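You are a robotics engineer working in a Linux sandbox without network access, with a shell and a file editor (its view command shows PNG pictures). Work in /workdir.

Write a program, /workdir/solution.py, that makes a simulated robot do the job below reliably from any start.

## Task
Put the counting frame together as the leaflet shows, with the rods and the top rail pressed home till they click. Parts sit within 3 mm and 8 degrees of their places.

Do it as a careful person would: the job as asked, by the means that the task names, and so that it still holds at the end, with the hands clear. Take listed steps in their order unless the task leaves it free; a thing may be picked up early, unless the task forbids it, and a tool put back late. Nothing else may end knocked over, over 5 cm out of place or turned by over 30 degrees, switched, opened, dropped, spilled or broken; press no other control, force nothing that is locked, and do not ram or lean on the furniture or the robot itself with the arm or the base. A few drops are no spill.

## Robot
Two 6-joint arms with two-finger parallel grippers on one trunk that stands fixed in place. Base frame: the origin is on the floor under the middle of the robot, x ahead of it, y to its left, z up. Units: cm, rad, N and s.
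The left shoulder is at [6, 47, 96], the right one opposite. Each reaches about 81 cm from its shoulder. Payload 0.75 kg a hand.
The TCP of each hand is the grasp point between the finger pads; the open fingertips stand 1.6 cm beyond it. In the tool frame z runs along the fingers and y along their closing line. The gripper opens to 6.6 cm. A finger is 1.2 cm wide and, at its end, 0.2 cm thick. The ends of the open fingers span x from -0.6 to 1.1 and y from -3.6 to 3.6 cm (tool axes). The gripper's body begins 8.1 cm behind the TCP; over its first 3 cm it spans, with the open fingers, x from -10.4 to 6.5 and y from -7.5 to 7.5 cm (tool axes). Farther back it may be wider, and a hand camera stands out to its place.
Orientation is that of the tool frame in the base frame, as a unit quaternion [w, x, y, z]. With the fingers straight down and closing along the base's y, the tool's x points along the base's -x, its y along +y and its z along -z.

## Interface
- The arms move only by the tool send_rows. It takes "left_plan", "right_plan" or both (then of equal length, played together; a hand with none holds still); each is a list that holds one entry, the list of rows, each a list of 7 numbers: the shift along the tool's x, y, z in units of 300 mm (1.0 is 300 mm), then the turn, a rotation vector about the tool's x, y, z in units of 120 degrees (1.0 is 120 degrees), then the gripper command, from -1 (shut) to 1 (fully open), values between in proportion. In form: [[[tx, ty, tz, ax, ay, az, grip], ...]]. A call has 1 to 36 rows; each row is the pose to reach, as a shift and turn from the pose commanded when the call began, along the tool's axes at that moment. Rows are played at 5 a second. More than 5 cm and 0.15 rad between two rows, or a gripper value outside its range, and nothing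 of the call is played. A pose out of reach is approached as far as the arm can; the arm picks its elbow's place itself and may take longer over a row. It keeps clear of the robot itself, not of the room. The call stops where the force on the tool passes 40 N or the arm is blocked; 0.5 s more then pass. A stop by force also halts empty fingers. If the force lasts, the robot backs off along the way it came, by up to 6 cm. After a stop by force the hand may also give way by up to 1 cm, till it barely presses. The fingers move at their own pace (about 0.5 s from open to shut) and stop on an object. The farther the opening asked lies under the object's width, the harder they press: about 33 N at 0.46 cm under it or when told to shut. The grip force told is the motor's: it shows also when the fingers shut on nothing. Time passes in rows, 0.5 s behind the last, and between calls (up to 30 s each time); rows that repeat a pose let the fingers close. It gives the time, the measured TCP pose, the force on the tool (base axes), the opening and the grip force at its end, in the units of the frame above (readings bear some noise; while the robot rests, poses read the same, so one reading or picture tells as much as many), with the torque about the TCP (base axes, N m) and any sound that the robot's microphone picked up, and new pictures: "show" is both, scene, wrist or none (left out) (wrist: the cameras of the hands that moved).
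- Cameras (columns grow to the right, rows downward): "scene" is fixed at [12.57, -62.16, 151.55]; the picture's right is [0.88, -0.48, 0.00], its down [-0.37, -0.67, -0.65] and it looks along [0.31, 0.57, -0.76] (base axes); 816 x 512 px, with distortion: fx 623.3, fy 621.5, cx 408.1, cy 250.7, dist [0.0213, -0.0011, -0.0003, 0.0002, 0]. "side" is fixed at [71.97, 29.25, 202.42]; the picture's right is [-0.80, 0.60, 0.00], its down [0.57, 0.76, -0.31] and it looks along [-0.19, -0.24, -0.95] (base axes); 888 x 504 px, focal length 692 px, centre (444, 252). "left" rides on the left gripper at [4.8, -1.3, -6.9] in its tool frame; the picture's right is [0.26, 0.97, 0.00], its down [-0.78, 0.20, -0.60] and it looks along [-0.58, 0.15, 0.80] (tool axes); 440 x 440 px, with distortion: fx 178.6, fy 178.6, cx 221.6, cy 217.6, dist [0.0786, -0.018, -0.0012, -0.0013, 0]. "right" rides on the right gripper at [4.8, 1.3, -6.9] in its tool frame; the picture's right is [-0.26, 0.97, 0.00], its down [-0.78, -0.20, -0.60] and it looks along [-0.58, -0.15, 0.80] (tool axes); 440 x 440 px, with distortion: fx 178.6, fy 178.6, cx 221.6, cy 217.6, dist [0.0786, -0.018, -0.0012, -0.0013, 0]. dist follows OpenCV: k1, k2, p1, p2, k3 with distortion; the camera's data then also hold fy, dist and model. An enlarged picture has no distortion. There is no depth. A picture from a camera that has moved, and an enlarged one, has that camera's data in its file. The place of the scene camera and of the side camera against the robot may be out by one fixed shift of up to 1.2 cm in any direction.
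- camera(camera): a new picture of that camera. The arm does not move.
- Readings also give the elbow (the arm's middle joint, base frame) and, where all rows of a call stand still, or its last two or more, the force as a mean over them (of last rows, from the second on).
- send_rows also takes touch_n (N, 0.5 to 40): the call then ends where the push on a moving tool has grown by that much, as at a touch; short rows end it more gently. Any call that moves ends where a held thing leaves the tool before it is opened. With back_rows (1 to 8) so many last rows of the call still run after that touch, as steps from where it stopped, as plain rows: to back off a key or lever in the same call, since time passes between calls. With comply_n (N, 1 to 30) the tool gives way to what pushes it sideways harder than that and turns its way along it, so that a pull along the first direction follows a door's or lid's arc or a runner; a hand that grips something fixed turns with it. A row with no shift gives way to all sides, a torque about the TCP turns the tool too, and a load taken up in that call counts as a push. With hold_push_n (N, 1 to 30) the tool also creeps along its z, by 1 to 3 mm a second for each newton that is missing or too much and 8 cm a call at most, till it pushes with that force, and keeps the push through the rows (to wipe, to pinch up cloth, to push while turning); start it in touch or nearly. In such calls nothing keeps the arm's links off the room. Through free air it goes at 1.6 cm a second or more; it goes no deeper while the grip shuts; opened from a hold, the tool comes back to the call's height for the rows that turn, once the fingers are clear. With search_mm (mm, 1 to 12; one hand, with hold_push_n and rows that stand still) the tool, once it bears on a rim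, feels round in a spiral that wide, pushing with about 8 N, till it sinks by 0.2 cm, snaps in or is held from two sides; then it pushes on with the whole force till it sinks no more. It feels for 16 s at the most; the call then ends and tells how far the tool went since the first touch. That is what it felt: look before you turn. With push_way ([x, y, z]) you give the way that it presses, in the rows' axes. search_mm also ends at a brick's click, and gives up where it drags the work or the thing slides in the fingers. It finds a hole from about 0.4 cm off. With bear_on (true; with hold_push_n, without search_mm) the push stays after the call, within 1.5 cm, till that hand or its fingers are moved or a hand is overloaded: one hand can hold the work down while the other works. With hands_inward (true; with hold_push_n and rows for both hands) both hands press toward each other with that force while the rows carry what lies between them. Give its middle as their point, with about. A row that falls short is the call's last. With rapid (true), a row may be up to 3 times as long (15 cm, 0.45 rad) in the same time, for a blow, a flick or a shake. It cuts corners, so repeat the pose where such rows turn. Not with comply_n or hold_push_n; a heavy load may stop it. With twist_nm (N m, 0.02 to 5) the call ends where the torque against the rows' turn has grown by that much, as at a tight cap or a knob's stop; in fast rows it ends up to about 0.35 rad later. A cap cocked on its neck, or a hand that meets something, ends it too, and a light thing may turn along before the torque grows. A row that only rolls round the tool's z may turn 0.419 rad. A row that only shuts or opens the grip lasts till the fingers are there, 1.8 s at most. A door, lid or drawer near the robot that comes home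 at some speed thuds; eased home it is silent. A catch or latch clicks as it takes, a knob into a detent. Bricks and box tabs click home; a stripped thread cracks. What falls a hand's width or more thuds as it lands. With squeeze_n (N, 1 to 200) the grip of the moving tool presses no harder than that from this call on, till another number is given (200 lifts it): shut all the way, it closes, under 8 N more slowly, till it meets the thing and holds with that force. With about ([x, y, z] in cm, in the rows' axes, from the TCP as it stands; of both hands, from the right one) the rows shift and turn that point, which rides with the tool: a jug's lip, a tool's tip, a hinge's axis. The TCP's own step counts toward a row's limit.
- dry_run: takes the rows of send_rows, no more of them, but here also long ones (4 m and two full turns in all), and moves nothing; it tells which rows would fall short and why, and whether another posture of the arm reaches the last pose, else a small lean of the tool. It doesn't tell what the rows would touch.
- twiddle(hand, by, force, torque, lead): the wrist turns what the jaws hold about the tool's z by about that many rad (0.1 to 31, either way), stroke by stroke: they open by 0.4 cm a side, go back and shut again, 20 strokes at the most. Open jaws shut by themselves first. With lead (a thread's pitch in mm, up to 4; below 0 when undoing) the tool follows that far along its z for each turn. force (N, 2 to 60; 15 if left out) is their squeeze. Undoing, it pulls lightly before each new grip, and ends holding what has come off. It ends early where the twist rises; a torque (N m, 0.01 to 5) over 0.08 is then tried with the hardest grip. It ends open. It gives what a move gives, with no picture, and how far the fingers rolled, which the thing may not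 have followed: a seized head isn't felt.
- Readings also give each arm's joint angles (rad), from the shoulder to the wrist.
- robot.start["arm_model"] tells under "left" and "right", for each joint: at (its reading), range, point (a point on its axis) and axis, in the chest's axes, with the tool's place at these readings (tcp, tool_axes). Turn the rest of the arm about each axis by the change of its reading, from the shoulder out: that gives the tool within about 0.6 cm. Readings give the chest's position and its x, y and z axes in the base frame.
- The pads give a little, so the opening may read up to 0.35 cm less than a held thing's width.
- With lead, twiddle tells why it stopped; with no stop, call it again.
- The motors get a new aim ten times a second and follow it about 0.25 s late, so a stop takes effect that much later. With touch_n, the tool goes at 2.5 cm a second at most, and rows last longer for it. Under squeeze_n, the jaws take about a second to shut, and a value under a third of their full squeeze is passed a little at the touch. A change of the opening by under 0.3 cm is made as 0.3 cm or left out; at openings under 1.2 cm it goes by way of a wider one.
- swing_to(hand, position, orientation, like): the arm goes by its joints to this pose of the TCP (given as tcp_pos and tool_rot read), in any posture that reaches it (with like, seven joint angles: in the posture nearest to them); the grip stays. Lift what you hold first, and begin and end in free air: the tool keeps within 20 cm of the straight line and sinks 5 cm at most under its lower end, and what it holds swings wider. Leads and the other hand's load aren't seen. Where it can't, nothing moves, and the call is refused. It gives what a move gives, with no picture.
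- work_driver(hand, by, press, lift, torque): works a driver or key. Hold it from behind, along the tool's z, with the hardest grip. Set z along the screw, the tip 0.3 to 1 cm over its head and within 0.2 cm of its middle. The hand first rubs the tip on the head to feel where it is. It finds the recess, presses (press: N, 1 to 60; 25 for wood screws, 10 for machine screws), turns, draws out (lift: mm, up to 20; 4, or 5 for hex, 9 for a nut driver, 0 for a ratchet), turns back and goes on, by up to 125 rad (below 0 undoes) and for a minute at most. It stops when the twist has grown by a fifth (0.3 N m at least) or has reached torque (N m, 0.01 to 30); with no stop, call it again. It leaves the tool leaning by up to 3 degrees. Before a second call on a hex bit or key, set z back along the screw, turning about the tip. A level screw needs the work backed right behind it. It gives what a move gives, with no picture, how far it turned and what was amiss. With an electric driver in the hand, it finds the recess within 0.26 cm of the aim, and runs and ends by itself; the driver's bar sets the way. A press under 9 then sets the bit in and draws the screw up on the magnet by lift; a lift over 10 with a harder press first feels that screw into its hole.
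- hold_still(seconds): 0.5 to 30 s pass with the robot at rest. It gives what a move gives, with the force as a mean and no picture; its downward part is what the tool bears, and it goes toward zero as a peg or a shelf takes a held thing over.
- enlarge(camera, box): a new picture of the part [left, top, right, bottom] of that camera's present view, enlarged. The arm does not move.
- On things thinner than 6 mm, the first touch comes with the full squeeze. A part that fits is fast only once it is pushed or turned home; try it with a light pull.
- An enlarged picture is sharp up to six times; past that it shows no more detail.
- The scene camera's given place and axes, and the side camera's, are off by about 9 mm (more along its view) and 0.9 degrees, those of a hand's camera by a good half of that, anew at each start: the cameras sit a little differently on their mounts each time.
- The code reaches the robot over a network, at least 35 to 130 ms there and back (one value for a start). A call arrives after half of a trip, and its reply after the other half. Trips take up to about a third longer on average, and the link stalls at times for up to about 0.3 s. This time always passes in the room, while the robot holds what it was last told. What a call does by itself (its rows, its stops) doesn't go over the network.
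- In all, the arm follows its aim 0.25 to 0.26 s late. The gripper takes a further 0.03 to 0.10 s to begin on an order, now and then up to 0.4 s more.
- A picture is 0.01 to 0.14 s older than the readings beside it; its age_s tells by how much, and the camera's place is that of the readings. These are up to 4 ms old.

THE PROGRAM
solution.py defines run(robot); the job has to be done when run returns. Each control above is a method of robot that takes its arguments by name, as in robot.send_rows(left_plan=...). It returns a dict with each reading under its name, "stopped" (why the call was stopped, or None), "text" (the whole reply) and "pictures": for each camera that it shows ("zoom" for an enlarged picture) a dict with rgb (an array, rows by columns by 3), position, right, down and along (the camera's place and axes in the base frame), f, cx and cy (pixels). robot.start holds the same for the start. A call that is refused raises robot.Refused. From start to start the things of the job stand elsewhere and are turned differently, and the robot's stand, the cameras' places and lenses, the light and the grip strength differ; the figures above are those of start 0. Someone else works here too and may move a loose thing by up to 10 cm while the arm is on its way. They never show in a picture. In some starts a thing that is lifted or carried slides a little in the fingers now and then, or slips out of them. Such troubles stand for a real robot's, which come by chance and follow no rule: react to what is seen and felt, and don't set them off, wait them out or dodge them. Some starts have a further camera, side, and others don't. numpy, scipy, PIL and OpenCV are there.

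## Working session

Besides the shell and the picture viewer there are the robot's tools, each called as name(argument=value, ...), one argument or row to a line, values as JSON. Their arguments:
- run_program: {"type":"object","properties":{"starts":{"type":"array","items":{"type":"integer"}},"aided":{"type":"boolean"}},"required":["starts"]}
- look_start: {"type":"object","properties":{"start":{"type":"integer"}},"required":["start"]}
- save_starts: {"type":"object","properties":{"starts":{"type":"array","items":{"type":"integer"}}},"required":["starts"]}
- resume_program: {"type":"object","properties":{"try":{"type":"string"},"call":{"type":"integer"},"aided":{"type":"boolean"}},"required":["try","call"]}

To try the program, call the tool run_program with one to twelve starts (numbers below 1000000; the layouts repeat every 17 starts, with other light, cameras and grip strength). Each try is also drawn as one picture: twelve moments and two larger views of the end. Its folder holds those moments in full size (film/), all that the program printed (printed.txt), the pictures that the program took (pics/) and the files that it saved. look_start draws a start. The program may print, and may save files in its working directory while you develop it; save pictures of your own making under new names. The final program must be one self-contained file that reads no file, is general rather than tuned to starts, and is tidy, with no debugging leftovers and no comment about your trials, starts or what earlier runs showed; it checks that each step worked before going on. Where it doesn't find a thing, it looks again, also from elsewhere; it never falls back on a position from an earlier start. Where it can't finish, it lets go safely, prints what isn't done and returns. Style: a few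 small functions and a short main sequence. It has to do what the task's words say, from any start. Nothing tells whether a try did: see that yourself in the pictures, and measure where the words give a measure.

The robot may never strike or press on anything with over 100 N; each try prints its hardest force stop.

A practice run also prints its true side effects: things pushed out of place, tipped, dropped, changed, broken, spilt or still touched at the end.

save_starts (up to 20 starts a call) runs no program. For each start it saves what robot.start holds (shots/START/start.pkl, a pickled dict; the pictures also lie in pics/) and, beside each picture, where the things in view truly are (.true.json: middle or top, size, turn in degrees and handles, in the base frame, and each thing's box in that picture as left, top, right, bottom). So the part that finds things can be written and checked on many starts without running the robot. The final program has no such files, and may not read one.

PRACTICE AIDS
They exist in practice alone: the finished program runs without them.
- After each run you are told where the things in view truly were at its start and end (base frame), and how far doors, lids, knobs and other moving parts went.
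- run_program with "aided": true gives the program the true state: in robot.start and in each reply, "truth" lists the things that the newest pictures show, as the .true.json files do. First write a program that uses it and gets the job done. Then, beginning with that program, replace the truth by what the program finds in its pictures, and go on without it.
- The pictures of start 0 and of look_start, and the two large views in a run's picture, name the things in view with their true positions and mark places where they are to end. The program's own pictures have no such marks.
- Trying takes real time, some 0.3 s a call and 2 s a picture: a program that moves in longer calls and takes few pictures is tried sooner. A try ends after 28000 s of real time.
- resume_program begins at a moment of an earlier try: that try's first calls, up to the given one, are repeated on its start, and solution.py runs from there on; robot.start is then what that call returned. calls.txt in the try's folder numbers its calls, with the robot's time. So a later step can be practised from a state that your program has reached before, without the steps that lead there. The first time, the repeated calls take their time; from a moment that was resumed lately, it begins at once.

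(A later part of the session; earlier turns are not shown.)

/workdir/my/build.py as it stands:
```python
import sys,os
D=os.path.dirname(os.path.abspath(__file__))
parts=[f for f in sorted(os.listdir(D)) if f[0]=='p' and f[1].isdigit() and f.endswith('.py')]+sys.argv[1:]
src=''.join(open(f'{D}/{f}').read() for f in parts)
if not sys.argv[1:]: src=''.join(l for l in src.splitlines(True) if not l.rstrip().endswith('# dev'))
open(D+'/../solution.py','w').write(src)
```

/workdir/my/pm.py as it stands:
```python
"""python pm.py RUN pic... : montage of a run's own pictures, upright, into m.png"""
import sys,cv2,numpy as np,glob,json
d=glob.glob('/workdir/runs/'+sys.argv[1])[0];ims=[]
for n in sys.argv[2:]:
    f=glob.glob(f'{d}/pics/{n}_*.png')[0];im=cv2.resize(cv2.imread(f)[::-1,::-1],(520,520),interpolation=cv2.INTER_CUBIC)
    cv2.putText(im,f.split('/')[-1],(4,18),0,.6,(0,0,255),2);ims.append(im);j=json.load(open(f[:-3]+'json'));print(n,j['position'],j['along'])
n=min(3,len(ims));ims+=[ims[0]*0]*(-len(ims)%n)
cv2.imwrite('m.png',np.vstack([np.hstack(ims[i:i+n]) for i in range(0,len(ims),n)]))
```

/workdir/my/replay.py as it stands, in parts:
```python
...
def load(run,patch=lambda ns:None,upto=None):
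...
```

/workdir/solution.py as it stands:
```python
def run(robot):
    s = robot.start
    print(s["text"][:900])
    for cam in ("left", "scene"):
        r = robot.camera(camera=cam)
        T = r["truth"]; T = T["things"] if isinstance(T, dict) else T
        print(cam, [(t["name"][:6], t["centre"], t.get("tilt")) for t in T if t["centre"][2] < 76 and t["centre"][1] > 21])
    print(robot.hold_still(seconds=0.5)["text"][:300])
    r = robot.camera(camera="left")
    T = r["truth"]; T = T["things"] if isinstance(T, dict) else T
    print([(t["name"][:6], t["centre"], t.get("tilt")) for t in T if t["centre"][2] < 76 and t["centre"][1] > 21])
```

```bash
cd /workdir/my && python build.py; python - <<'EOF'
import pickle,numpy as np
rows=pickle.load(open('/tmp/rows.pkl','rb'))
for name in('bead','beam','rail','rod'):
    R=[r for r in rows if r[2]==name]; a=np.abs([r[8] for r in R]); print(name,np.histogram(a,[0,.5,1,1.5,2,2.5,3.2])[0])
for r in rows:
    if abs(r[8])>1.6: print(*r)
EOF
for s in 1009 1011; do ls ../runs/027_start$s/pics | grep png | sed 's/.png//;s/_right/r/;s/_left/l/;s/_zoom/z/' | tail -n +150 | tr '\n' ' '; echo; grep swing ../runs/027_start$s/calls.txt; done
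```

```text
bead [ 99 110 110  94 119  25]
beam [ 2  4 21  9  1  0]
rail [ 4  3 10 13  6  0]
rod [17 30 42 12  0  0]
023_start104 38 rod right [-0.2   0.21 -0.06 -0.   -0.   -0.  ] [-8.8 -3.8  2. ] [-6.2 -2.1  4.6] 0.379 -1.604 0.66
023_start104 254 bead right [-0.07  0.1   0.04  0.    0.    0.  ] [-5.6 -3.7  6.2] [-3.6 -2.4  3.8] 0.344 -2.053 3.42
023_start104 403 bead left [-0.06 -0.06 -0.01  0.01 -0.   -0.  ] [-4.9  4.3  7.3] [-3.7  1.1  5.9] 0.618 -2.381 3.45
023_start104 433 bead left [-0.    0.01  0.02 -0.   -0.   -0.  ] [-7.5  4.   8. ] [-6.7  2.1  6. ] 0.656 2.297 3.42
023_start104 514 bead left [-0.04 -0.08 -0.01  0.    0.   -0.  ] [-7.6  4.7  7.4] [-8.   5.6  6.1] 0.353 -2.093 3.45
023_start104 545 bead right [-0.07  0.05 -0.01  0.   -0.    0.  ] [-4.7 -2.7  8.4] [-3.  -1.   6.2] 0.456 -2.562 3.42
023_start104 656 bead right [ 0.02  0.08 -0.   -0.    0.    0.  ] [-6.1 -3.9  5.5] [-5.7 -4.4  4.5] 0.33 -1.653 3.48
023_start104 687 bead left [-0.04  0.03  0.02 -0.    0.   -0.  ] [-5.7  6.6  7. ] [-3.6  3.6  5.1] 0.353 2.73 3.45
023_start104 768 rail right [-0.26  0.02  0.24 -0.   -0.   -0.  ] [-5.3 -5.9  5.8] [-3.4 -3.8  4.5] 0.4 1.691 2.52
023_start105 171 bead right [-0.09 -0.06 -0.01  0.01 -0.   -0.  ] [-5.1 -1.3  6.3] [-6.1 -1.   6.4] 0.513 2.203 3.44
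023_start105 202 bead right [-0.09 -0.04 -0.06 -0.   -0.    0.  ] [-5.9 -4.   6.7] [-5.  -2.1  4.5] 0.351 2.299 3.48
023_start105 231 bead right [-0.12 -0.11  0.08  0.   -0.01  0.01] [-5.6 -4.6  6.7] [-4.7 -3.6  5.5] 0.33 -1.731 3.44
023_start105 349 bead left [-0.06  0.01  0.    0.    0.   -0.  ] [-6.7  4.7  6.9] [-4.1  2.9  4.1] 0.321 1.986 3.44
023_start106 123 rod right [ 0.05  0.13  0.06 -0.   -0.   -0.  ] [-10.2  -0.6   5.1] [-9.8 -2.3  4.1] 0.323 -1.684 0.65
023_start106 168 bead right [-0.14  0.13  0.01 -0.    0.   -0.  ] [-6.1 -3.2  7.9] [-5.7 -2.8  6.1] 0.529 -1.887 3.43
023_start106 230 bead right [-0.34  0.11 -0.02 -0.01 -0.    0.01] [-6.5 -4.8  6.6] [-4.6 -6.6  5.1] 0.429 -2.342 3.43
023_start106 257 bead right [-0.29  0.11  0.18 -0.01  0.    0.  ] [-7.6 -3.2  7.4] [-6.6 -4.7  5.3] 0.354 -2.236 3.42
023_start106 431 bead left [-0.07  0.24  0.07 -0.   -0.   -0.  ] [-5.8  4.1  7.4] [-7.5  3.5  7.7] 0.648 2.365 3.46
023_start106 463 bead right [-0.11  0.09 -0.05 -0.01 -0.    0.  ] [-6.9 -1.1  7.1] [-4.  -1.3  4.1] 0.557 -1.819 3.48
023_start106 571 bead right [-0.06 -0.04 -0.04  0.01 -0.   -0.  ] [-7.5 -7.2 12.7] [-6.5 -3.2  5.2] 0.518 1.922 3.48
023_start106 660 rail right [-0.04 -0.16 -0.03  0.   -0.01  0.01] [-5.7 -4.   6.4] [-6.6 -4.5  8.2] 0.606 2.023 2.52
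023_start110 38 rod right [-0.13 -0.14 -0.02  0.   -0.   -0.  ] [-8.9 -4.7  2.3] [-6.  -3.6  4.7] 0.354 1.62 0.64
023_start110 164 bead right [-0.13  0.19 -0.03 -0.   -0.    0.  ] [-7.4 -3.7  8.6] [-3.5 -4.9  6.9] 0.407 -2.484 3.44
023_start110 228 bead right [-0.05 -0.04 -0.    0.    0.   -0.01] [-5.9 -8.3 10.5] [-5.7 -5.6  4.9] 0.356 2.086 3.48
023_start110 376 bead left [-0.05  0.1  -0.06 -0.   -0.   -0.  ] [-3.2  4.7  6.5] [-3.7  6.   4.7] 0.401 2.599 3.42
023_start110 405 bead left [ 0.04 -0.07  0.    0.    0.   -0.  ] [-7.3  6.4  9.5] [-4.1  4.8  4.9] 0.353 2.056 3.42
023_start110 466 bead right [-0.13 -0.1  -0.04  0.   -0.   -0.01] [-9.7 -8.6 17.1] [-5.5 -3.9  7. ] 0.569 2.105 3.42
023_start110 637 bead left [-0.02 -0.02 -0.08  0.   -0.    0.  ] [-5.5  2.2  8.2] [-5.7  1.8  6.6] 0.401 2.63 3.42
023_start117 186 bead left [-0.13 -0.05  0.01  0.   -0.   -0.01] [-5.   3.4  7.5] [-3.1  3.1  5.7] 0.468 -2.244 3.44
023_start117 216 bead left [-0.14  0.04 -0.02  0.   -0.    0.  ] [-4.8  4.5  7. ] [-4.3  5.1  5.5] 0.375 2.356 3.4
023_start117 248 bead right [ 0.01  0.01 -0.02 -0.   -0.01 -0.  ] [-6.  -4.1  5.5] [-8.2 -3.9  5.2] 0.372 -2.026 3.44
023_start117 283 bead left [ 0.05  0.12 -0.02 -0.    0.   -0.  ] [-6.9  2.5  7.3] [-8.4  1.4  5.7] 0.361 1.695 3.44
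023_start117 314 bead left [ 0.02 -0.04 -0.03  0.01 -0.    0.01] [-5.7  5.8  6.2] [-4.8  6.5  3.8] 0.321 -1.674 3.48
023_start117 408 bead left [-0.12  0.14  0.05 -0.   -0.   -0.  ] [-5.9  5.1  6.9] [-6.2  3.2  5.4] 0.304 1.655 3.4
023_start117 528 bead left [-0.1  -0.04  0.02  0.01  0.    0.  ] [-6.3  4.5  7.9] [-5.1  3.8  6.3] 0.548 -2.36 3.4
023_start117 600 bead left [-0.04  0.   -0.01  0.01  0.    0.  ] [-8.6  4.8 10. ] [-4.6  3.8  5.2] 0.347 -1.936 3.48
023_start118 169 bead right [-0.13  0.02  0.05 -0.   -0.01  0.  ] [-6.4 -2.5  8. ] [-6.4 -2.8  4.5] 0.499 -2.281 3.43
023_start118 203 bead right [-0.05 -0.02  0.04  0.   -0.01 -0.01] [-5.5 -3.1  7.3] [-6.2 -2.6  4.8] 0.387 2.105 3.43
023_start118 324 bead left [-0.22  0.11 -0.01 -0.   -0.    0.  ] [-5.6  5.2  8.7] [-4.7  1.3  5.9] 0.393 2.594 3.43
023_start118 374 bead left [-0.04 -0.04  0.02 -0.   -0.    0.  ] [-5.9  5.   8.5] [-5.5  3.2  6.1] 0.548 2.618 3.43
023_start118 407 bead left [-0.06  0.02  0.01 -0.    0.   -0.  ] [-7.3  3.1  8.5] [-8.7  2.6  6.5] 0.674 2.466 3.46
023_start118 623 bead right [-0.1   0.03 -0.07  0.   -0.01 -0.  ] [-7.6 -6.1  6.8] [-7.6 -7.1  4.7] 0.319 2.068 3.48
023_start13 167 bead right [-0.08  0.19 -0.1  -0.01 -0.    0.  ] [-11.8  -2.1  16.4] [-12.5  -4.4  14.2] 0.559 -1.607 3.46
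023_start13 198 bead right [-0.05 -0.12 -0.07 -0.   -0.01 -0.  ] [-7.9 -1.   9.5] [-5.9 -1.7  5.7] 0.492 2.053 3.42
023_start13 225 bead right [-0.28  0.14 -0.04 -0.    0.    0.  ] [-5.5 -6.   7.4] [-4.  -5.2  5.3] 0.38 -2.278 3.46
023_start13 255 bead right [-0.11  0.07 -0.08 -0.   -0.    0.01] [-12.2  -3.2  14.1] [-5.9 -3.   8.1] 0.372 -2.398 3.46
023_start13 443 bead left [-0.13  0.09 -0.06 -0.   -0.   -0.  ] [-6.5  5.5  7. ] [-4.2  4.9  6.9] 0.29 1.805 3.42
023_start13 533 bead right [-0.03 -0.   -0.13  0.   -0.    0.  ] [-9.5 -4.   6.9] [-6.  -3.4  4.5] 0.302 -1.834 3.42
023_start13 651 bead right [-0.09  0.12 -0.08 -0.01 -0.    0.01] [-12.8   0.2  12.7] [-9.  -1.8  8.3] 0.384 -2.075 3.42
023_start13 679 bead right [-0.14  0.06 -0.16 -0.   -0.    0.  ] [-4.8 -7.3  7.2] [-5.3 -7.8  4.6] 0.291 -1.655 3.46
023_start14 39 rod right [-0.09 -0.02  0.03  0.   -0.   -0.01] [-8.8 -3.4  4.3] [-7.6 -0.3  2.7] 0.332 1.791 0.64
023_start14 171 bead right [-0.09  0.08 -0.02 -0.   -0.01  0.  ] [-4.7 -3.8  7.5] [-5.7 -1.6  7.2] 0.518 -1.943 3.44
023_start14 199 bead right [-0.12 -0.07  0.01  0.    0.    0.  ] [-5.  -6.   8.6] [-2.5 -5.2  5.8] 0.36 -2.426 3.44
023_start14 284 bead left [-0.12 -0.04  0.02 -0.   -0.01 -0.  ] [-5.3  5.7  7.6] [-5.6  5.   6.3] 0.34 -1.894 3.44
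023_start14 314 bead left [-0.19  0.06 -0.02 -0.   -0.01  0.  ] [-4.5  7.7  8.5] [-3.1  5.8  5.2] 0.351 2.435 3.44
023_start14 498 bead right [-0.36  0.18 -0.04 -0.01 -0.01  0.01] [-8.2 -3.1 10.7] [-8.3 -3.6 10.1] 0.712 -1.845 3.44
023_start14 528 beam right [-0.04 -0.12 -0.02  0.   -0.   -0.  ] [-6.  -5.   6.7] [-7.4 -5.5  6.4] 0.347 1.841 2.48
023_start14 622 bead left [-0.1   0.18  0.09 -0.    0.   -0.  ] [-7.8  4.7  7.6] [-3.8  2.6  5.4] 0.318 2.185 3.48
023_start16 221 bead right [-0.03  0.08 -0.07 -0.    0.    0.  ] [-10.7  -2.9  13. ] [-6.1 -5.8  7. ] 0.482 -2.262 3.45
023_start16 251 bead right [-0.26 -0.11 -0.04  0.    0.   -0.  ] [-8.2 -5.3  7.1] [-5.  -1.4  6.7] 0.365 2.053 3.4
023_start16 368 bead left [-0.   -0.07 -0.07 -0.    0.   -0.  ] [-4.9  4.4  8.3] [-4.4  3.6  7. ] 0.384 2.601 3.47
023_start16 417 bead left [-0.22  0.2   0.1  -0.01 -0.    0.  ] [-6.8  3.8  8.2] [-6.7  0.3  7.9] 0.681 2.396 3.43
023_start16 448 bead left [-0.12  0.16  0.11 -0.   -0.   -0.  ] [-8.5  2.9  8.5] [-8.3  2.2  5.3] 0.663 2.463 3.45
023_start16 526 bead left [ 0.03  0.09  0.06 -0.01 -0.    0.  ] [-10.5   8.5   9.6] [-11.1   6.9   7.7] 0.44 1.791 3.47
023_start16 673 bead right [-0.17 -0.15 -0.02  0.01 -0.01 -0.  ] [-3.4 -3.2  5.2] [-4.6 -2.7  7.1] 0.307 2.035 3.43
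024_start119 186 bead right [-0.04 -0.03  0.07 -0.01  0.   -0.  ] [-6.6 -4.   9.5] [-1.8 -3.5  6.9] 0.494 -2.285 3.45
024_start119 219 bead right [-0.08  0.08 -0.11  0.   -0.   -0.  ] [-5.8 -3.1  6.7] [-4.6 -2.9  6.4] 0.377 2.22 3.42
024_start119 251 bead right [-0.05 -0.03  0.08  0.    0.   -0.  ] [-8.4 -1.6  7.1] [-4.7 -1.1  7.7] 0.358 -2.14 3.43
024_start119 717 bead right [-0.15  0.3  -0.05 -0.   -0.01  0.  ] [-8.1 -3.2  7. ] [-6.  -2.3  5.1] 0.328 -1.943 3.46
024_start119 750 bead left [-0.12  0.09  0.08 -0.   -0.   -0.  ] [-6.1  7.5  7.5] [-5.4  8.2  7.5] 0.323 -1.857 3.43
024_start120 168 bead right [-0.09  0.06 -0.03  0.   -0.    0.  ] [-4.1 -4.   7.8] [-3.4 -1.6  4.7] 0.408 -2.285 3.43
024_start120 198 bead right [-0.03 -0.15 -0.02  0.01 -0.   -0.  ] [-4.3 -4.7  8. ] [-5.4 -6.2  4. ] 0.332 2.176 3.43
024_start120 226 bead right [-0.22  0.06 -0.05 -0.01 -0.   -0.  ] [-7.2 -4.2  7. ] [-5.9 -5.2  4.6] 0.283 -1.66 3.43
024_start120 345 bead left [-0.11  0.11  0.08 -0.    0.   -0.01] [-5.4  6.3  7.8] [-2.6  1.2  4.5] 0.389 2.334 3.47
024_start120 373 bead left [-0.14  0.17 -0.01 -0.01 -0.   -0.  ] [-6.5  3.3  6.6] [-7.   3.3  5.9] 0.356 2.327 3.43
024_start120 403 bead left [-0.1   0.09  0.11 -0.    0.   -0.01] [-7.   4.7  8.7] [-7.4  2.9  4.7] 0.511 2.883 3.47
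024_start120 464 bead right [-0.08  0.1  -0.04 -0.01  0.    0.  ] [-5.2 -3.4  7.3] [-2.1 -2.6  5.1] 0.4 -2.211 3.43
024_start120 557 bead left [-0.12 -0.04 -0.01  0.01 -0.    0.  ] [-6.4  5.1  6.2] [-4.9  6.3  6. ] 0.304 -1.682 3.43
024_start120 649 rail right [-0.01 -0.21 -0.05  0.01 -0.01  0.  ] [-5.7 -5.9  6.3] [-2.7 -2.6  5.7] 0.485 2.018 2.52
024_start121 214 bead right [-0.09 -0.01  0.02  0.   -0.    0.  ] [-6.3 -4.4  5.8] [-4.8 -3.5  4.7] 0.326 -2.044 3.45
024_start121 368 bead left [-0.12 -0.06 -0.08 -0.   -0.    0.  ] [-4.5  4.2  7.3] [-4.2  3.9  6.3] 0.6 -2.354 3.48
024_start121 399 bead left [-0.21 -0.18  0.02  0.01 -0.01 -0.01] [-5.8  3.4  8. ] [-5.   3.7  7.8] 0.749 -2.382 3.42
024_start121 476 bead left [ 0.04 -0.03 -0.   -0.    0.    0.01] [-7.1  4.9  7.8] [-7.7  4.3  6.3] 0.344 -2.077 3.45
024_start121 506 bead right [-0.14 -0.05  0.06 -0.   -0.    0.  ] [-4.  -3.8  7.9] [-1.8 -0.9  5.2] 0.433 -2.56 3.45
024_start121 612 bead right [-0.01 -0.01 -0.03 -0.   -0.    0.  ] [-5.5 -5.3  5.7] [-2.7 -3.2  4.3] 0.323 -1.62 3.48
024_start121 644 bead left [-0.04 -0.12  0.05  0.    0.    0.  ] [-6.   5.9  7.3] [-6.9  7.4  6.4] 0.34 2.7 3.45
024_start121 719 rail right [-0.15 -0.25 -0.01  0.01 -0.    0.  ] [-5.7 -6.3  6.7] [-3.  -4.   3.7] 0.38 1.682 2.52
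024_start122 171 bead right [-0.14 -0.08 -0.08  0.   -0.    0.  ] [-11.7  -3.7  17.6] [-3.9 -2.  10.5] 0.511 2.196 3.42
024_start122 205 bead right [-0.2  -0.1   0.01  0.   -0.01 -0.  ] [-9.6 -8.4 13.6] [-5.4 -1.8  6.1] 0.353 2.33 3.47
024_start122 236 bead right [-0.1  -0.   -0.06 -0.    0.   -0.01] [-8.3 -4.2  8. ] [-4.5 -2.7  6.6] 0.316 -1.702 3.42
024_start122 357 bead left [-0.12  0.09 -0.02 -0.01 -0.    0.  ] [-5.2  4.4  5.7] [-8.1  4.1  6.1] 0.326 2.035 3.43
024_start122 668 bead right [-0.24 -0.16  0.01  0.01 -0.    0.  ] [-9.3 -3.6  8.9] [-5.9 -2.2  5.1] 0.34 2.126 3.43
024_start123 167 bead right [-0.04  0.09  0.02 -0.   -0.   -0.  ] [-6.1 -3.   7.2] [-5.6 -4.9  4.5] 0.545 -1.911 3.44
024_start123 224 bead right [-0.06  0.04 -0.02  0.   -0.   -0.  ] [-5.8 -4.   7.1] [-2.3 -2.2  5.1] 0.45 -2.34 3.46
024_start123 253 bead right [-0.14 -0.06 -0.01  0.01 -0.   -0.  ] [-7.5 -2.6  7.1] [-7.9 -1.1  3.9] 0.361 2.421 3.42
024_start123 426 bead left [-0.14  0.13  0.11 -0.    0.   -0.  ] [-5.9  4.2  7.4] [-2.3  1.5  6.4] 0.642 2.379 3.48
024_start123 458 bead right [-0.07  0.12  0.05 -0.   -0.    0.  ] [-6.8 -2.1  7.3] [-5.3 -2.2  5.8] 0.564 -1.833 3.48
024_start123 564 bead right [-0.04 -0.09  0.02  0.    0.    0.  ] [-6.2 -4.2  6.5] [-6.3 -2.4  6.8] 0.525 1.902 3.48
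024_start123 652 rail right [-0.03  0.01  0.07 -0.   -0.   -0.  ] [-5.3 -4.6  7.7] [-3.8 -3.7  6.1] 0.611 2.032 2.51
024_start124 187 bead right [-0.09  0.01 -0.1   0.   -0.   -0.01] [-8.8 -8.8 13.1] [-8.2 -3.2  5.5] 0.363 2.087 3.47
024_start124 218 bead right [-0.13  0.09 -0.01 -0.   -0.    0.  ] [-8.4 -3.4  9.5] [-4.4 -3.6  8.4] 0.347 -2.091 3.42
024_start124 250 bead right [ 0.01 -0.04 -0.12  0.    0.    0.01] [-5.8 -4.7  7.6] [-4.9 -3.   6.4] 0.387 2.396 3.42
024_start124 372 bead left [ 0.07 -0.16 -0.03  0.    0.01 -0.  ] [-7.   3.3  9.5] [-8.2  0.7  9.8] 0.581 2.367 3.47
024_start124 406 bead left [ 0.06  0.09  0.05 -0.01 -0.   -0.  ] [-9.7  8.2  9.3] [-9.2  5.5  6.7] 0.565 1.993 3.42
024_start125 176 bead left [-0.04  0.12 -0.   -0.    0.   -0.  ] [-6.3  3.   8.1] [-3.4  3.   4.7] 0.522 2.368 3.42
024_start125 206 bead left [-0.1   0.01  0.01  0.   -0.   -0.  ] [-4.7  5.   7.3] [-5.8  2.3  7.8] 0.426 2.688 3.44
024_start125 235 bead right [-0.17  0.15  0.04 -0.   -0.    0.  ] [-5.  -6.1  6.9] [-4.  -3.9  6.3] 0.333 -2.08 3.42
024_start125 266 bead left [-0.18  0.19 -0.04 -0.   -0.    0.  ] [-7.9  3.8  7.3] [-7.2  3.7  5.7] 0.354 2.239 3.42
024_start125 295 bead left [-0.    0.03  0.05 -0.    0.   -0.  ] [-6.4  5.7  7.7] [-5.9  6.   6.5] 0.34 -1.868 3.42
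024_start125 325 bead right [-0.14  0.11  0.04 -0.    0.   -0.  ] [-5.6 -5.8  7.3] [-6.1 -3.2  6.1] 0.302 -1.834 3.42
024_start125 354 bead left [-0.09  0.16  0.   -0.   -0.    0.  ] [-6.1  6.6  6.3] [-3.1  4.9  5.3] 0.339 1.67 3.42
024_start125 479 bead right [ 0.06  0.04 -0.06  0.    0.   -0.  ] [-5.5 -3.9  7.5] [-5.  -3.9  8.9] 0.456 -2.471 3.47
024_start126 162 bead right [-0.05  0.2  -0.04 -0.    0.    0.  ] [-8.6 -3.6 13.6] [-3.6 -4.8  8.9] 0.588 -1.667 3.43
024_start126 192 bead right [-0.08  0.05  0.02  0.   -0.   -0.  ] [-4.5 -2.6  7. ] [-7.7 -3.3  4.4] 0.421 -2.346 3.43
024_start126 222 bead right [-0.16 -0.21  0.01  0.   -0.   -0.  ] [-8.  -2.   7.1] [-3.9 -2.   4.4] 0.347 1.752 3.43
024_start126 397 bead left [-0.18  0.11  0.02 -0.01 -0.   -0.  ] [-6.7  5.   7.4] [-6.5  2.2  7.3] 0.367 2.543 3.43
024_start126 442 bead left [-0.07  0.11  0.03  0.   -0.    0.  ] [-6.   5.5  7.5] [-3.7  4.3  4. ] 0.379 2.087 3.43
024_start126 473 bead right [-0.08  0.07 -0.07 -0.01  0.   -0.  ] [-11.1  -1.4  13.4] [-7.5 -3.8  5.6] 0.536 -1.744 3.43
024_start126 610 bead left [ 0.02 -0.02 -0.02  0.01  0.   -0.  ] [-9.7  5.3  7.5] [-7.4  6.2  6.5] 0.361 -1.969 3.43
024_start126 689 rail right [-0.02 -0.11 -0.07 -0.    0.01  0.  ] [-6.9 -4.   8.3] [-3.9 -3.8  8.9] 0.634 2.121 2.51
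024_start127 38 rod right [-0.14 -0.03 -0.04  0.01 -0.01 -0.  ] [-8.7 -5.   2.8] [-8.5 -3.2  1.4] 0.347 1.648 0.66
024_start127 174 bead right [-0.12 -0.04 -0.13 -0.    0.   -0.  ] [-6.3 -3.3  7.6] [-3.1 -1.2  5.9] 0.408 -2.501 3.46
024_start127 204 bead right [-0.29 -0.23 -0.05  0.   -0.   -0.  ] [-5.7 -5.4  7.3] [-3.3 -4.8  5.4] 0.356 2.091 3.46
024_start127 385 bead left [-0.17 -0.04 -0.08  0.   -0.    0.  ] [-3.2  5.3  8. ] [-2.7  3.1  7.1] 0.405 2.602 3.44
024_start127 415 bead left [-0.03 -0.03  0.08 -0.   -0.    0.01] [-5.8  4.4  6.3] [-4.   3.   6.1] 0.332 -2.114 3.44
024_start127 476 bead right [-0.04 -0.16 -0.11  0.01 -0.    0.  ] [-5.5 -3.2  6.2] [-3.6 -2.7  4.1] 0.586 1.876 3.44
024_start127 681 bead left [-0.    0.19  0.1   0.   -0.   -0.01] [-5.5  3.5  9.5] [-4.2  3.7  4.2] 0.405 2.632 3.43
024_start128 221 bead right [-0.05 -0.08  0.07  0.   -0.    0.  ] [-5.7 -4.5  8.2] [-3.9 -2.5  6.4] 0.539 2.04 3.44
024_start128 249 bead right [ 0.01  0.07  0.05 -0.   -0.    0.  ] [-6.6 -3.3  7.3] [-6.1 -3.7  5.9] 0.337 -2.189 3.48
024_start128 411 bead left [-0.07  0.05 -0.03  0.   -0.   -0.  ] [-3.7  2.9  7. ] [-2.9  3.   4.8] 0.545 2.339 3.44
024_start128 441 bead left [-0.15  0.04  0.01  0.   -0.   -0.  ] [-7.5  2.5  7.3] [-5.   1.3  5.2] 0.63 2.372 3.44
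024_start128 504 bead right [-0.03  0.06 -0.05 -0.    0.    0.  ] [-6.5 -2.3  8.3] [-5.8 -3.8  5.1] 0.55 -2.096 3.44
024_start128 613 bead right [-0.11  0.13 -0.08 -0.   -0.    0.  ] [-7.4 -2.2  6.7] [-6.8 -4.4  6.1] 0.37 -2.091 3.48
024_start128 643 bead left [-0.15  0.02  0.04  0.01  0.   -0.  ] [-5.8  3.9  7. ] [-4.7  5.9  7. ] 0.372 -2.389 3.48
024_start128 672 bead left [-0.03 -0.    0.06 -0.    0.   -0.  ] [-8.2  6.2  8.3] [-4.2  4.2  5.8] 0.344 2.803 3.44
024_start128 702 rail left [-0.03 -0.01  0.06 -0.   -0.    0.  ] [-3.9  7.9  6.6] [-4.3  8.1  7. ] 0.314 1.621 2.52
024_start129 38 rod right [-0.15 -0.06 -0.01  0.   -0.   -0.  ] [-9.4 -2.4  3.8] [-9.2  0.6  3.3] 0.278 1.772 0.63
024_start129 203 bead right [-0.03 -0.13 -0.03  0.   -0.    0.  ] [-3.9 -2.8  7.5] [-4.4 -2.1  7. ] 0.562 2.047 3.4
024_start129 282 bead right [-0.07 -0.11 -0.05  0.   -0.    0.  ] [-5.3 -0.9  6.6] [-5.2  0.2  5.5] 0.559 1.974 3.44
024_start129 668 bead right [-0.09 -0.02  0.03  0.01 -0.01 -0.  ] [-8.2 -4.7 13.1] [-5.9  0.5  7.7] 0.415 2.552 3.48
024_start130 192 bead right [-0.04  0.18 -0.1  -0.01  0.    0.  ] [-12.1  -2.1  17.1] [-8.3 -5.1 10. ] 0.524 -1.616 3.43
024_start130 223 bead right [-0.13 -0.03 -0.04  0.    0.    0.  ] [-6.7 -5.4  9. ] [-3.4 -2.9  5.7] 0.314 2.087 3.43
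024_start130 283 bead left [-0.06  0.17  0.04 -0.01  0.    0.01] [-6.8 10.3 15.6] [-7.3  3.2  8.8] 0.525 1.854 3.43
024_start130 384 bead left [-0.02 -0.04  0.02 -0.    0.    0.01] [-5.3  6.9  7.7] [-4.9  5.3  4.8] 0.354 -1.906 3.47
024_start130 412 bead left [-0.17 -0.05 -0.07  0.   -0.01 -0.  ] [-7.8  5.2  8. ] [-6.9  3.8  5.6] 0.305 -1.688 3.43
024_start130 444 bead left [-0.06 -0.04  0.09  0.    0.    0.  ] [-6.7  6.5  7.4] [-5.7  2.8  6.3] 0.325 2.196 3.39
024_start130 506 bead right [-0.09 -0.16 -0.08  0.   -0.    0.01] [-8.5 -7.8 15.2] [-4.3 -1.7  7.7] 0.539 2.086 3.43
024_start130 597 bead right [-0.13 -0.1  -0.1   0.   -0.01  0.  ] [-5.5 -3.5  7.4] [-6.4 -5.4  7. ] 0.394 2.454 3.43
025_start131 260 bead right [-0.28 -0.15  0.01  0.   -0.   -0.  ] [-5.5 -3.5  6. ] [-4.5 -4.1  4. ] 0.353 1.84 3.42
025_start131 333 bead left [-0.23  0.14 -0.03 -0.01 -0.   -0.  ] [-6.5  3.2  6.6] [-6.3  2.7  7.9] 0.356 2.423 3.42
025_start131 362 bead left [-0.03 -0.14  0.04  0.   -0.    0.01] [-5.4  6.1  8. ] [-5.7  7.4  4.5] 0.361 -2.26 3.45
025_start131 426 bead left [-0.12  0.21  0.08 -0.   -0.    0.  ] [-6.8  4.6  7.8] [-6.9  4.5  4.7] 0.344 1.997 3.42
025_start131 482 bead left [-0.05  0.03  0.08  0.01  0.01 -0.  ] [-8.   4.7  7.6] [-5.6  4.5  6.2] 0.614 -2.337 3.43
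025_start131 574 bead left [ 0.01  0.01  0.01 -0.    0.   -0.  ] [-8.2  6.1  7.6] [-5.4  3.3  7.7] 0.365 2.396 3.45
025_start131 603 beam right [-0.11  0.12  0.09 -0.    0.   -0.01] [-5.7 -6.1  6.8] [-5.3 -2.8  4. ] 0.291 2.269 2.48
025_start131 636 bead left [-0.13  0.07  0.07 -0.   -0.01 -0.  ] [-8.5  3.6  8.7] [-6.3  1.7  5.5] 0.321 1.962 3.42
025_start131 725 rail right [-0.2   0.04 -0.03 -0.01 -0.    0.  ] [-8.3 -9.7 11.5] [-5.5 -4.8  6.7] 0.496 1.747 2.52
025_start132 166 bead right [-0.05  0.12 -0.06 -0.01 -0.   -0.  ] [-7.2 -2.3  6.8] [-3.5 -3.7  5.7] 0.557 -1.614 3.45
025_start132 198 bead right [-0.08  0.1  -0.06 -0.   -0.    0.  ] [-6.5 -3.1  7.8] [-3.4 -2.8  7.1] 0.483 -2.162 3.43
025_start132 225 bead right [-0.25  0.26 -0.01 -0.01 -0.01 -0.  ] [-5.2 -6.7  8.2] [-3.7 -7.   4.3] 0.382 -2.293 3.45
025_start132 253 bead right [-0.22  0.18 -0.04 -0.01 -0.    0.  ] [-8.2 -2.7  8.1] [-6.9 -4.8  8.3] 0.358 -2.391 3.43
025_start132 477 bead right [-0.05  0.07 -0.   -0.   -0.    0.01] [-8.2 -3.9  7.8] [-8.4 -2.7  4.8] 0.3 -1.824 3.43
025_start132 583 bead right [-0.13  0.09 -0.   -0.   -0.01 -0.  ] [-8.2 -2.3  6.5] [-6.3 -0.6  6. ] 0.377 -2.059 3.43
025_start132 611 bead right [-0.18  0.17  0.05 -0.01 -0.   -0.  ] [-4.7 -8.1  6.6] [-3.  -7.6  5.4] 0.29 -1.63 3.45
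025_start133 38 rod right [-0.13 -0.13 -0.18  0.   -0.01 -0.01] [-9.  -1.9  2.8] [-6.7 -2.8  3.1] 0.326 1.766 0.66
025_start133 162 bead right [ 0.02  0.05  0.03  0.01 -0.    0.01] [-5.9 -4.4  7.7] [-4.9 -3.8  7.2] 0.515 -1.922 3.42
025_start133 191 bead right [-0.05  0.14 -0.03 -0.01 -0.   -0.  ] [-4.4 -4.5  7.4] [-3.3 -3.1  6.4] 0.367 -2.44 3.43
025_start133 279 bead left [-0.11 -0.02  0.03 -0.   -0.   -0.  ] [-5.2  5.6  7.3] [-5.7  6.4  5.3] 0.339 -1.868 3.43
025_start133 310 bead left [-0.06  0.03 -0.03 -0.   -0.    0.  ] [-5.3  7.4  7.7] [-6.1  6.9  7.1] 0.351 2.433 3.44
025_start133 470 bead right [-0.09  0.   -0.07 -0.   -0.    0.  ] [-7.1 -2.6  6.7] [-6.1 -1.7  6.9] 0.478 -1.831 3.42
025_start133 504 bead right [-0.38  0.13  0.01  0.   -0.01  0.02] [-7.6 -3.4 11.8] [-4.6 -0.1  9.5] 0.714 -1.82 3.42
025_start133 532 beam right [-0.2   0.05  0.11  0.    0.    0.  ] [-5.7 -6.3  6.2] [-3.  -4.3  6.7] 0.34 1.847 2.48
025_start133 630 bead left [ 0.01  0.   -0.12 -0.01  0.    0.  ] [-6.3  5.9  7.3] [-7.6  5.1  6.1] 0.312 2.21 3.46
025_start134 182 bead left [-0.05  0.04 -0.05 -0.   -0.   -0.  ] [-6.1  2.7  7.4] [-6.5  3.6  5.1] 0.463 -2.218 3.46
025_start134 212 bead left [-0.11  0.18  0.08 -0.   -0.    0.  ] [-4.8  4.3  7. ] [-5.9  4.1  5.7] 0.372 2.375 3.43
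025_start134 244 bead right [ 0.03  0.07 -0.13  0.    0.   -0.01] [-6.1 -3.6  6.9] [-5.3 -3.4  4.7] 0.361 -2.002 3.44
025_start134 278 bead left [-0.07  0.05 -0.13  0.   -0.    0.  ] [-6.9  2.8  7.1] [-6.4  1.9  5.1] 0.367 1.688 3.42
025_start134 306 bead left [-0.2  -0.12 -0.06  0.01 -0.   -0.  ] [-5.8  6.1  7.7] [-3.7  7.2  5.5] 0.321 -1.663 3.47
025_start134 417 bead left [-0.12  0.03 -0.03 -0.    0.    0.  ] [-5.6  5.6  7.4] [-3.6  3.5  5.2] 0.3 1.639 3.42
025_start134 571 bead left [-0.2  -0.06  0.13  0.01  0.   -0.  ] [-6.9  4.7  8.1] [-4.9  3.   5.3] 0.55 -2.361 3.42
025_start134 638 bead left [ 0.05 -0.01 -0.07  0.    0.   -0.01] [-5.9  3.6  6.4] [-6.5  3.8  7.4] 0.351 -1.929 3.47
025_start135 169 bead right [-0.06  0.08 -0.05 -0.   -0.    0.01] [-11.5  -3.6  14.6] [-3.4 -2.   8.9] 0.482 -2.251 3.42
025_start135 241 bead right [-0.02  0.03 -0.07 -0.    0.01  0.01] [-8.7 -3.2  9.4] [-5.3 -3.4  4.9] 0.401 -1.88 3.44
025_start135 358 bead left [-0.11  0.19 -0.11 -0.   -0.   -0.01] [-6.   4.9  7.2] [-5.3  4.4 10.1] 0.394 2.587 3.46
025_start135 409 bead left [-0.15 -0.15  0.04 -0.    0.    0.  ] [-7.1  3.3  8.6] [-7.3  2.   7.2] 0.538 2.621 3.44
025_start135 441 bead left [-0.19  0.16  0.01 -0.    0.    0.  ] [-8.   2.8  8.2] [-7.9  1.   7.6] 0.663 2.459 3.44
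025_start135 522 bead left [-0.02  0.24  0.1  -0.01 -0.    0.  ] [-10.7   8.9  10.4] [-9.9  6.6  7.4] 0.442 1.789 3.47
025_start135 668 bead right [-0.09 -0.01 -0.06  0.    0.   -0.  ] [-9.8 -9.5 12.9] [-4.5 -3.2  7.6] 0.3 2.005 3.47
025_start136 185 bead right [ 0.    0.1  -0.06 -0.01 -0.    0.  ] [-5.5 -2.3  8.3] [-5.6 -2.8  7.1] 0.49 -2.279 3.43
025_start136 217 bead right [ 0.08 -0.03 -0.08  0.    0.   -0.  ] [-6.3 -2.8  7.4] [-4.3 -3.3  6. ] 0.363 2.176 3.43
025_start136 249 bead right [-0.07  0.08 -0.01 -0.    0.   -0.01] [-7.9 -2.9  7.2] [-6.2 -1.4  5.4] 0.346 -2.143 3.43
025_start136 677 bead right [-0.    0.05 -0.11 -0.    0.   -0.  ] [-6.9 -3.1  7.3] [-5.9 -4.3  6.2] 0.309 -1.901 3.46
025_start136 709 bead left [-0.12 -0.03  0.02 -0.   -0.   -0.  ] [-6.3  7.5  6.2] [-3.8  5.1  6. ] 0.328 -1.845 3.43
025_start137 175 bead right [-0.15  0.13  0.01 -0.   -0.    0.  ] [-4.5 -4.2  7.4] [-1.8 -2.5  5.7] 0.405 -2.3 3.45
025_start137 206 bead right [-0.03 -0.05  0.01  0.01 -0.01 -0.01] [-6.7 -8.7 11.9] [-6.  -6.5  5.8] 0.335 2.201 3.45
025_start137 310 bead right [-0.09 -0.    0.03  0.   -0.   -0.  ] [-7.9 -8.  11.2] [-4.8 -6.3  6.2] 0.307 1.976 3.42
025_start137 398 bead left [-0.06  0.01 -0.05 -0.   -0.   -0.  ] [-4.3  4.8  8.3] [-7.   5.5  4.4] 0.401 2.349 3.48
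025_start137 427 bead left [ 0.05  0.05  0.01 -0.01  0.   -0.  ] [-7.3  4.5  9.7] [-5.4  4.   6.9] 0.351 -2.316 3.42
025_start137 461 bead left [-0.07  0.1   0.   -0.01  0.   -0.01] [-6.7  3.5  8.4] [-5.3  1.2  6.4] 0.534 2.592 3.45
025_start137 527 bead right [-0.03  0.25 -0.11 -0.01 -0.   -0.  ] [-5.7 -2.7  6.6] [-5.6 -4.8  5.9] 0.408 -2.213 3.45
025_start137 636 bead left [-0.19 -0.14 -0.05  0.   -0.    0.  ] [-6.2  5.9  6.3] [-3.4  4.2  5.6] 0.309 -1.676 3.42
025_start137 731 rail right [-0.09  0.02 -0.06  0.    0.    0.  ] [-6.  -8.9  8.9] [-1.6 -4.8  7.6] 0.48 2.009 2.52
025_start138 203 bead right [-0.01  0.04 -0.08  0.   -0.01  0.  ] [-5.1 -3.2  5.9] [-4.1 -1.2  4.9] 0.332 -2.068 3.44
025_start138 358 bead left [-0.09 -0.02 -0.06 -0.    0.   -0.  ] [-4.9  5.4  7.2] [-3.8  4.6  7.3] 0.602 -2.354 3.47
025_start138 387 bead left [-0.09 -0.2  -0.11  0.    0.   -0.  ] [-4.6  3.8  9. ] [-4.1  5.3  6.6] 0.747 -2.374 3.43
025_start138 468 bead left [-0.04 -0.05  0.11  0.   -0.   -0.  ] [-7.4  6.1  7.4] [-7.7  4.4  6. ] 0.346 -2.073 3.46
025_start138 499 bead right [-0.11 -0.07 -0.06  0.    0.   -0.  ] [-4.3 -2.8  6.7] [-3.7 -2.1  3.2] 0.436 -2.552 3.44
025_start138 615 bead right [-0.04  0.08 -0.03 -0.   -0.   -0.  ] [-5.4 -5.4  6. ] [-2.8 -2.2  3.6] 0.321 -1.648 3.47
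025_start138 647 bead left [-0.11  0.05 -0.04 -0.    0.   -0.  ] [-5.9  7.1  8. ] [-6.9  7.2  5.8] 0.333 2.717 3.46
025_start138 725 rail right [ 0.01 -0.13 -0.03  0.01 -0.   -0.  ] [-5.5 -6.8  8.8] [-5.3 -6.7  5.8] 0.384 1.723 2.51
025_start138 775 rail right [-0.12 -0.2   0.03  0.01  0.    0.  ] [-4.8 -5.8  7.2] [-2.9 -3.7  6.1] 0.393 1.688 2.51
025_start139 172 bead right [-0.02 -0.18 -0.05  0.01  0.    0.  ] [-4.9 -1.8  7.4] [-5.8 -2.   5.7] 0.52 2.197 3.43
025_start139 202 bead right [-0.04 -0.02 -0.03  0.01  0.    0.  ] [-4.5 -5.2  6.5] [-5.7 -2.1  6. ] 0.354 2.328 3.47
025_start139 234 bead right [-0.12  0.15  0.11 -0.    0.    0.01] [-6.4 -4.6  7.1] [-4.9 -2.3  4.9] 0.328 -1.721 3.43
025_start139 356 bead left [-0.15  0.16 -0.07 -0.    0.   -0.  ] [-5.9  5.5  6.9] [-5.7  5.4  2.7] 0.326 1.995 3.42
025_start139 655 bead right [-0.    0.02 -0.03 -0.01  0.01  0.  ] [-6.4 -2.2  6.3] [-3.1  0.3  4.2] 0.347 2.105 3.47
025_start140 165 bead right [-0.01  0.16 -0.02 -0.01  0.   -0.  ] [-7.3 -3.   9.1] [-3.9 -2.6  6.6] 0.518 -1.897 3.42
025_start140 225 bead right [-0.1   0.01  0.06 -0.   -0.   -0.  ] [-9.7 -5.1 12.3] [-4.4 -5.4  7.2] 0.422 -2.33 3.44
025_start140 255 bead right [-0.07  0.04 -0.01  0.    0.   -0.  ] [-6.6 -2.5  7.1] [-4.3 -3.5  5.1] 0.349 -2.196 3.44
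025_start140 476 bead left [-0.11  0.15  0.12 -0.01  0.   -0.  ] [-5.1  5.1  7.6] [-6.8  3.6  5.8] 0.634 2.374 3.46
025_start140 509 bead right [-0.03  0.03 -0.12 -0.   -0.   -0.  ] [-6.  -2.   7.9] [-5.3 -1.5  4.4] 0.55 -1.815 3.46
025_start140 617 bead right [-0.14 -0.13  0.08  0.   -0.01 -0.  ] [-6.5 -3.5  6.4] [-4.8 -2.5  5.4] 0.52 1.895 3.46
025_start140 704 rail right [-0.09 -0.08 -0.05  0.    0.    0.  ] [-6.3 -3.1  6.9] [-4.8 -3.3  7.5] 0.592 2.004 2.52
025_start141 176 bead right [-0.14 -0.02  0.06 -0.   -0.   -0.  ] [-5.5 -2.7  6.3] [-2.7 -2.1  6. ] 0.356 2.033 3.46
025_start141 205 bead right [-0.14 -0.02  0.04  0.   -0.01  0.01] [-6.9 -3.1  5.6] [-2.7 -1.3  5.3] 0.351 -2.093 3.42
025_start141 235 bead right [-0.05 -0.    0.01 -0.    0.   -0.  ] [-5.5 -3.1  7.7] [-3.3 -2.6  5.4] 0.548 -2.269 3.46
025_start141 338 bead left [ 0.06  0.02 -0.09  0.    0.01 -0.  ] [-7.   1.3  7. ] [-6.4  2.4  6.4] 0.815 1.934 3.42
025_start141 689 bead left [-0.05  0.09  0.04 -0.    0.    0.  ] [-6.2  5.9  7.9] [-5.5  5.2  3.7] 0.403 2.63 3.46
025_start141 720 bead right [-0.07  0.06 -0.01  0.   -0.   -0.  ] [-5.1 -3.2  7.8] [-5.4 -1.1  6. ] 0.445 2.653 3.46
025_start141 796 rail left [ 0.09  0.18  0.   -0.01  0.    0.  ] [-8.8  8.2  8.1] [-3.5  3.8  4.4] 0.56 1.656 2.5
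025_start142 171 bead left [-0.08  0.06 -0.04 -0.    0.    0.  ] [-5.8  4.2  8.7] [-8.1  0.3  6. ] 0.52 2.374 3.42
025_start142 202 bead left [-0.07 -0.02 -0.09 -0.    0.   -0.01] [-5.6  6.1  8.9] [-5.8  4.6  7.1] 0.417 2.695 3.42
025_start142 237 bead right [-0.07  0.02 -0.    0.   -0.    0.  ] [-5.6 -5.   8.1] [-4.  -3.9  4.5] 0.326 -2.035 3.42
025_start142 271 bead left [-0.14  0.04 -0.06  0.    0.    0.  ] [-7.7  3.6  7.1] [-6.5  1.9  6.3] 0.351 2.215 3.42
025_start142 299 bead left [-0.26 -0.07 -0.02  0.01 -0.   -0.  ] [-6.3  5.7  7. ] [-6.9  7.   7. ] 0.339 -1.855 3.42
025_start142 329 bead right [ 0.03  0.02 -0.   -0.01  0.   -0.  ] [-5.6 -5.7  6.7] [-6.8 -6.4  5.6] 0.291 -1.813 3.46
025_start142 358 bead left [-0.04  0.18 -0.03  0.   -0.   -0.  ] [-6.2  6.4  6.9] [-4.8  5.8  7.8] 0.344 1.644 3.42
025_start142 481 bead right [-0.19 -0.    0.   -0.   -0.    0.  ] [-3.3 -3.4  7.7] [-4.1 -4.7  4.7] 0.44 -2.48 3.42
509z 512r 513z 517r 518z 528r 532l 534l 539l 540z 544l 545z 548l 549z 558l 562r 565r 571r 572z 575r 576z 579r 580z 589r 595l 597l 599l 601l 603l 605l 607l 610r 612r 614r 616r 618r 621r 623r 625r 627r 629r 634l 636l 639l 641l 643l 645l 647l 650r 652r 654r 656r 658r 660r 662r 664r 666r 668r 674l 676l 678l 680l 682l 684l 686l 689r 691r 693r 695r 697r 699r 701r 704r 706r 708r 713l 715l 717l 719l 721l 723l 725l 728r 730r 733r 735r 737r 739r 741r 743r 745r 747r 752l 754l 756l 759l 761l 763l 765l 768r 770r 772r 774r 776r 778r 780r 782r 784r 786r 792l 794l 796l 798l 800l 802l 804l 807r 809r 811r 813r 815r 817r 819r 821r 823r 825r 831r 833r 838r 839z 849r 852r 857r 858z 861r 862z 865r 866z 876r 880l 882l 887l 891l 894l 911l 915l 917l 922l 923z 926l 927z 931l 932z 943l 948r 951r 956r 957z 961r 962z 965r 966z 979r 985l 988l 993l 994z 997l 998z 
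1 0.9 s swing_to
3 4.9 s swing_to
576l 581r 583r 588r 595r 598r 603r 606r 608r 618r 620r 633r 636r 639r 645r 646z 649r 650z 652r 653z 666r 670l 674l 679l 680z 683l 684z 687l 688z 697l 700l 703l 708l 709z 713l 714z 717l 718z 728l 732r 734r 744l 746l 749l 751l 753l 755l 757l 761r 763r 765r 767r 769r 771r 773r 775r 777r 780r 783r 786r 791r 792z 807r 809r 815r 816z 819r 820z 823r 824z 835r 838r 854r 
1 0.9 s swing_to
3 5.2 s swing_to
688 1125.8 s swing_to
```

View /workdir/runs/027_start1009/film.png

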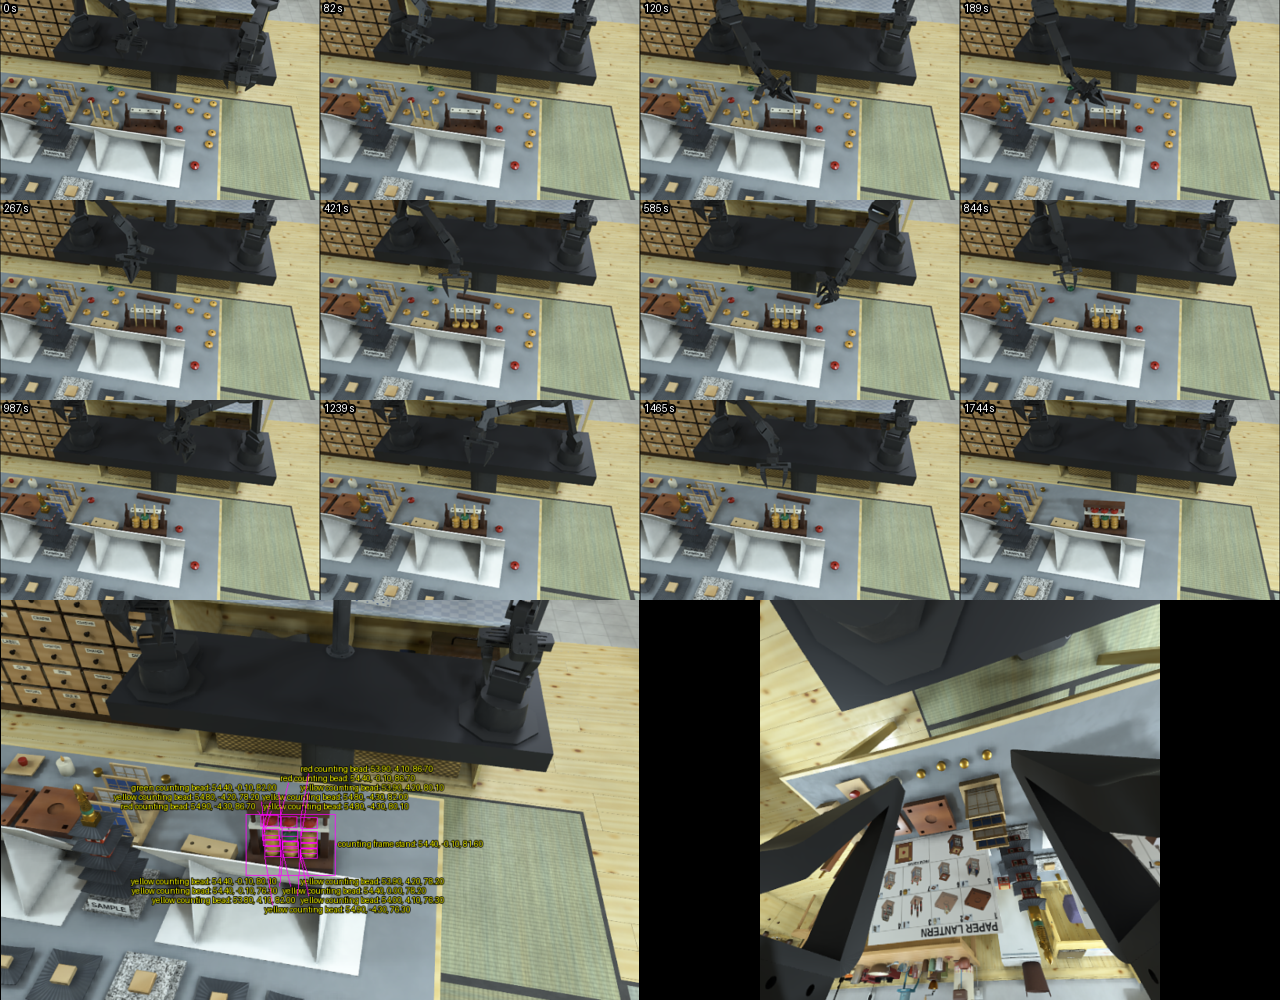

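```bash
cd /workdir/my; python pm.py 027_start1009 610 612 623 831 833 849
```

```text
610 [22.68, -32.99, 111.41] [0.3552, -0.0131, -0.9347]
612 [30.78, -37.48, 111.16] [0.5919, -0.4328, -0.6799]
623 [27.42, -26.13, 103.68] [0.8108, -0.4031, -0.4244]
831 [57.96, -34.09, 85.07] [-0.0201, 0.738, -0.6745]
833 [57.64, -33.28, 82.88] [-0.0209, 0.7387, -0.6737]
849 [35.8, -21.7, 82.03] [0.434, 0.8456, -0.3108]
```

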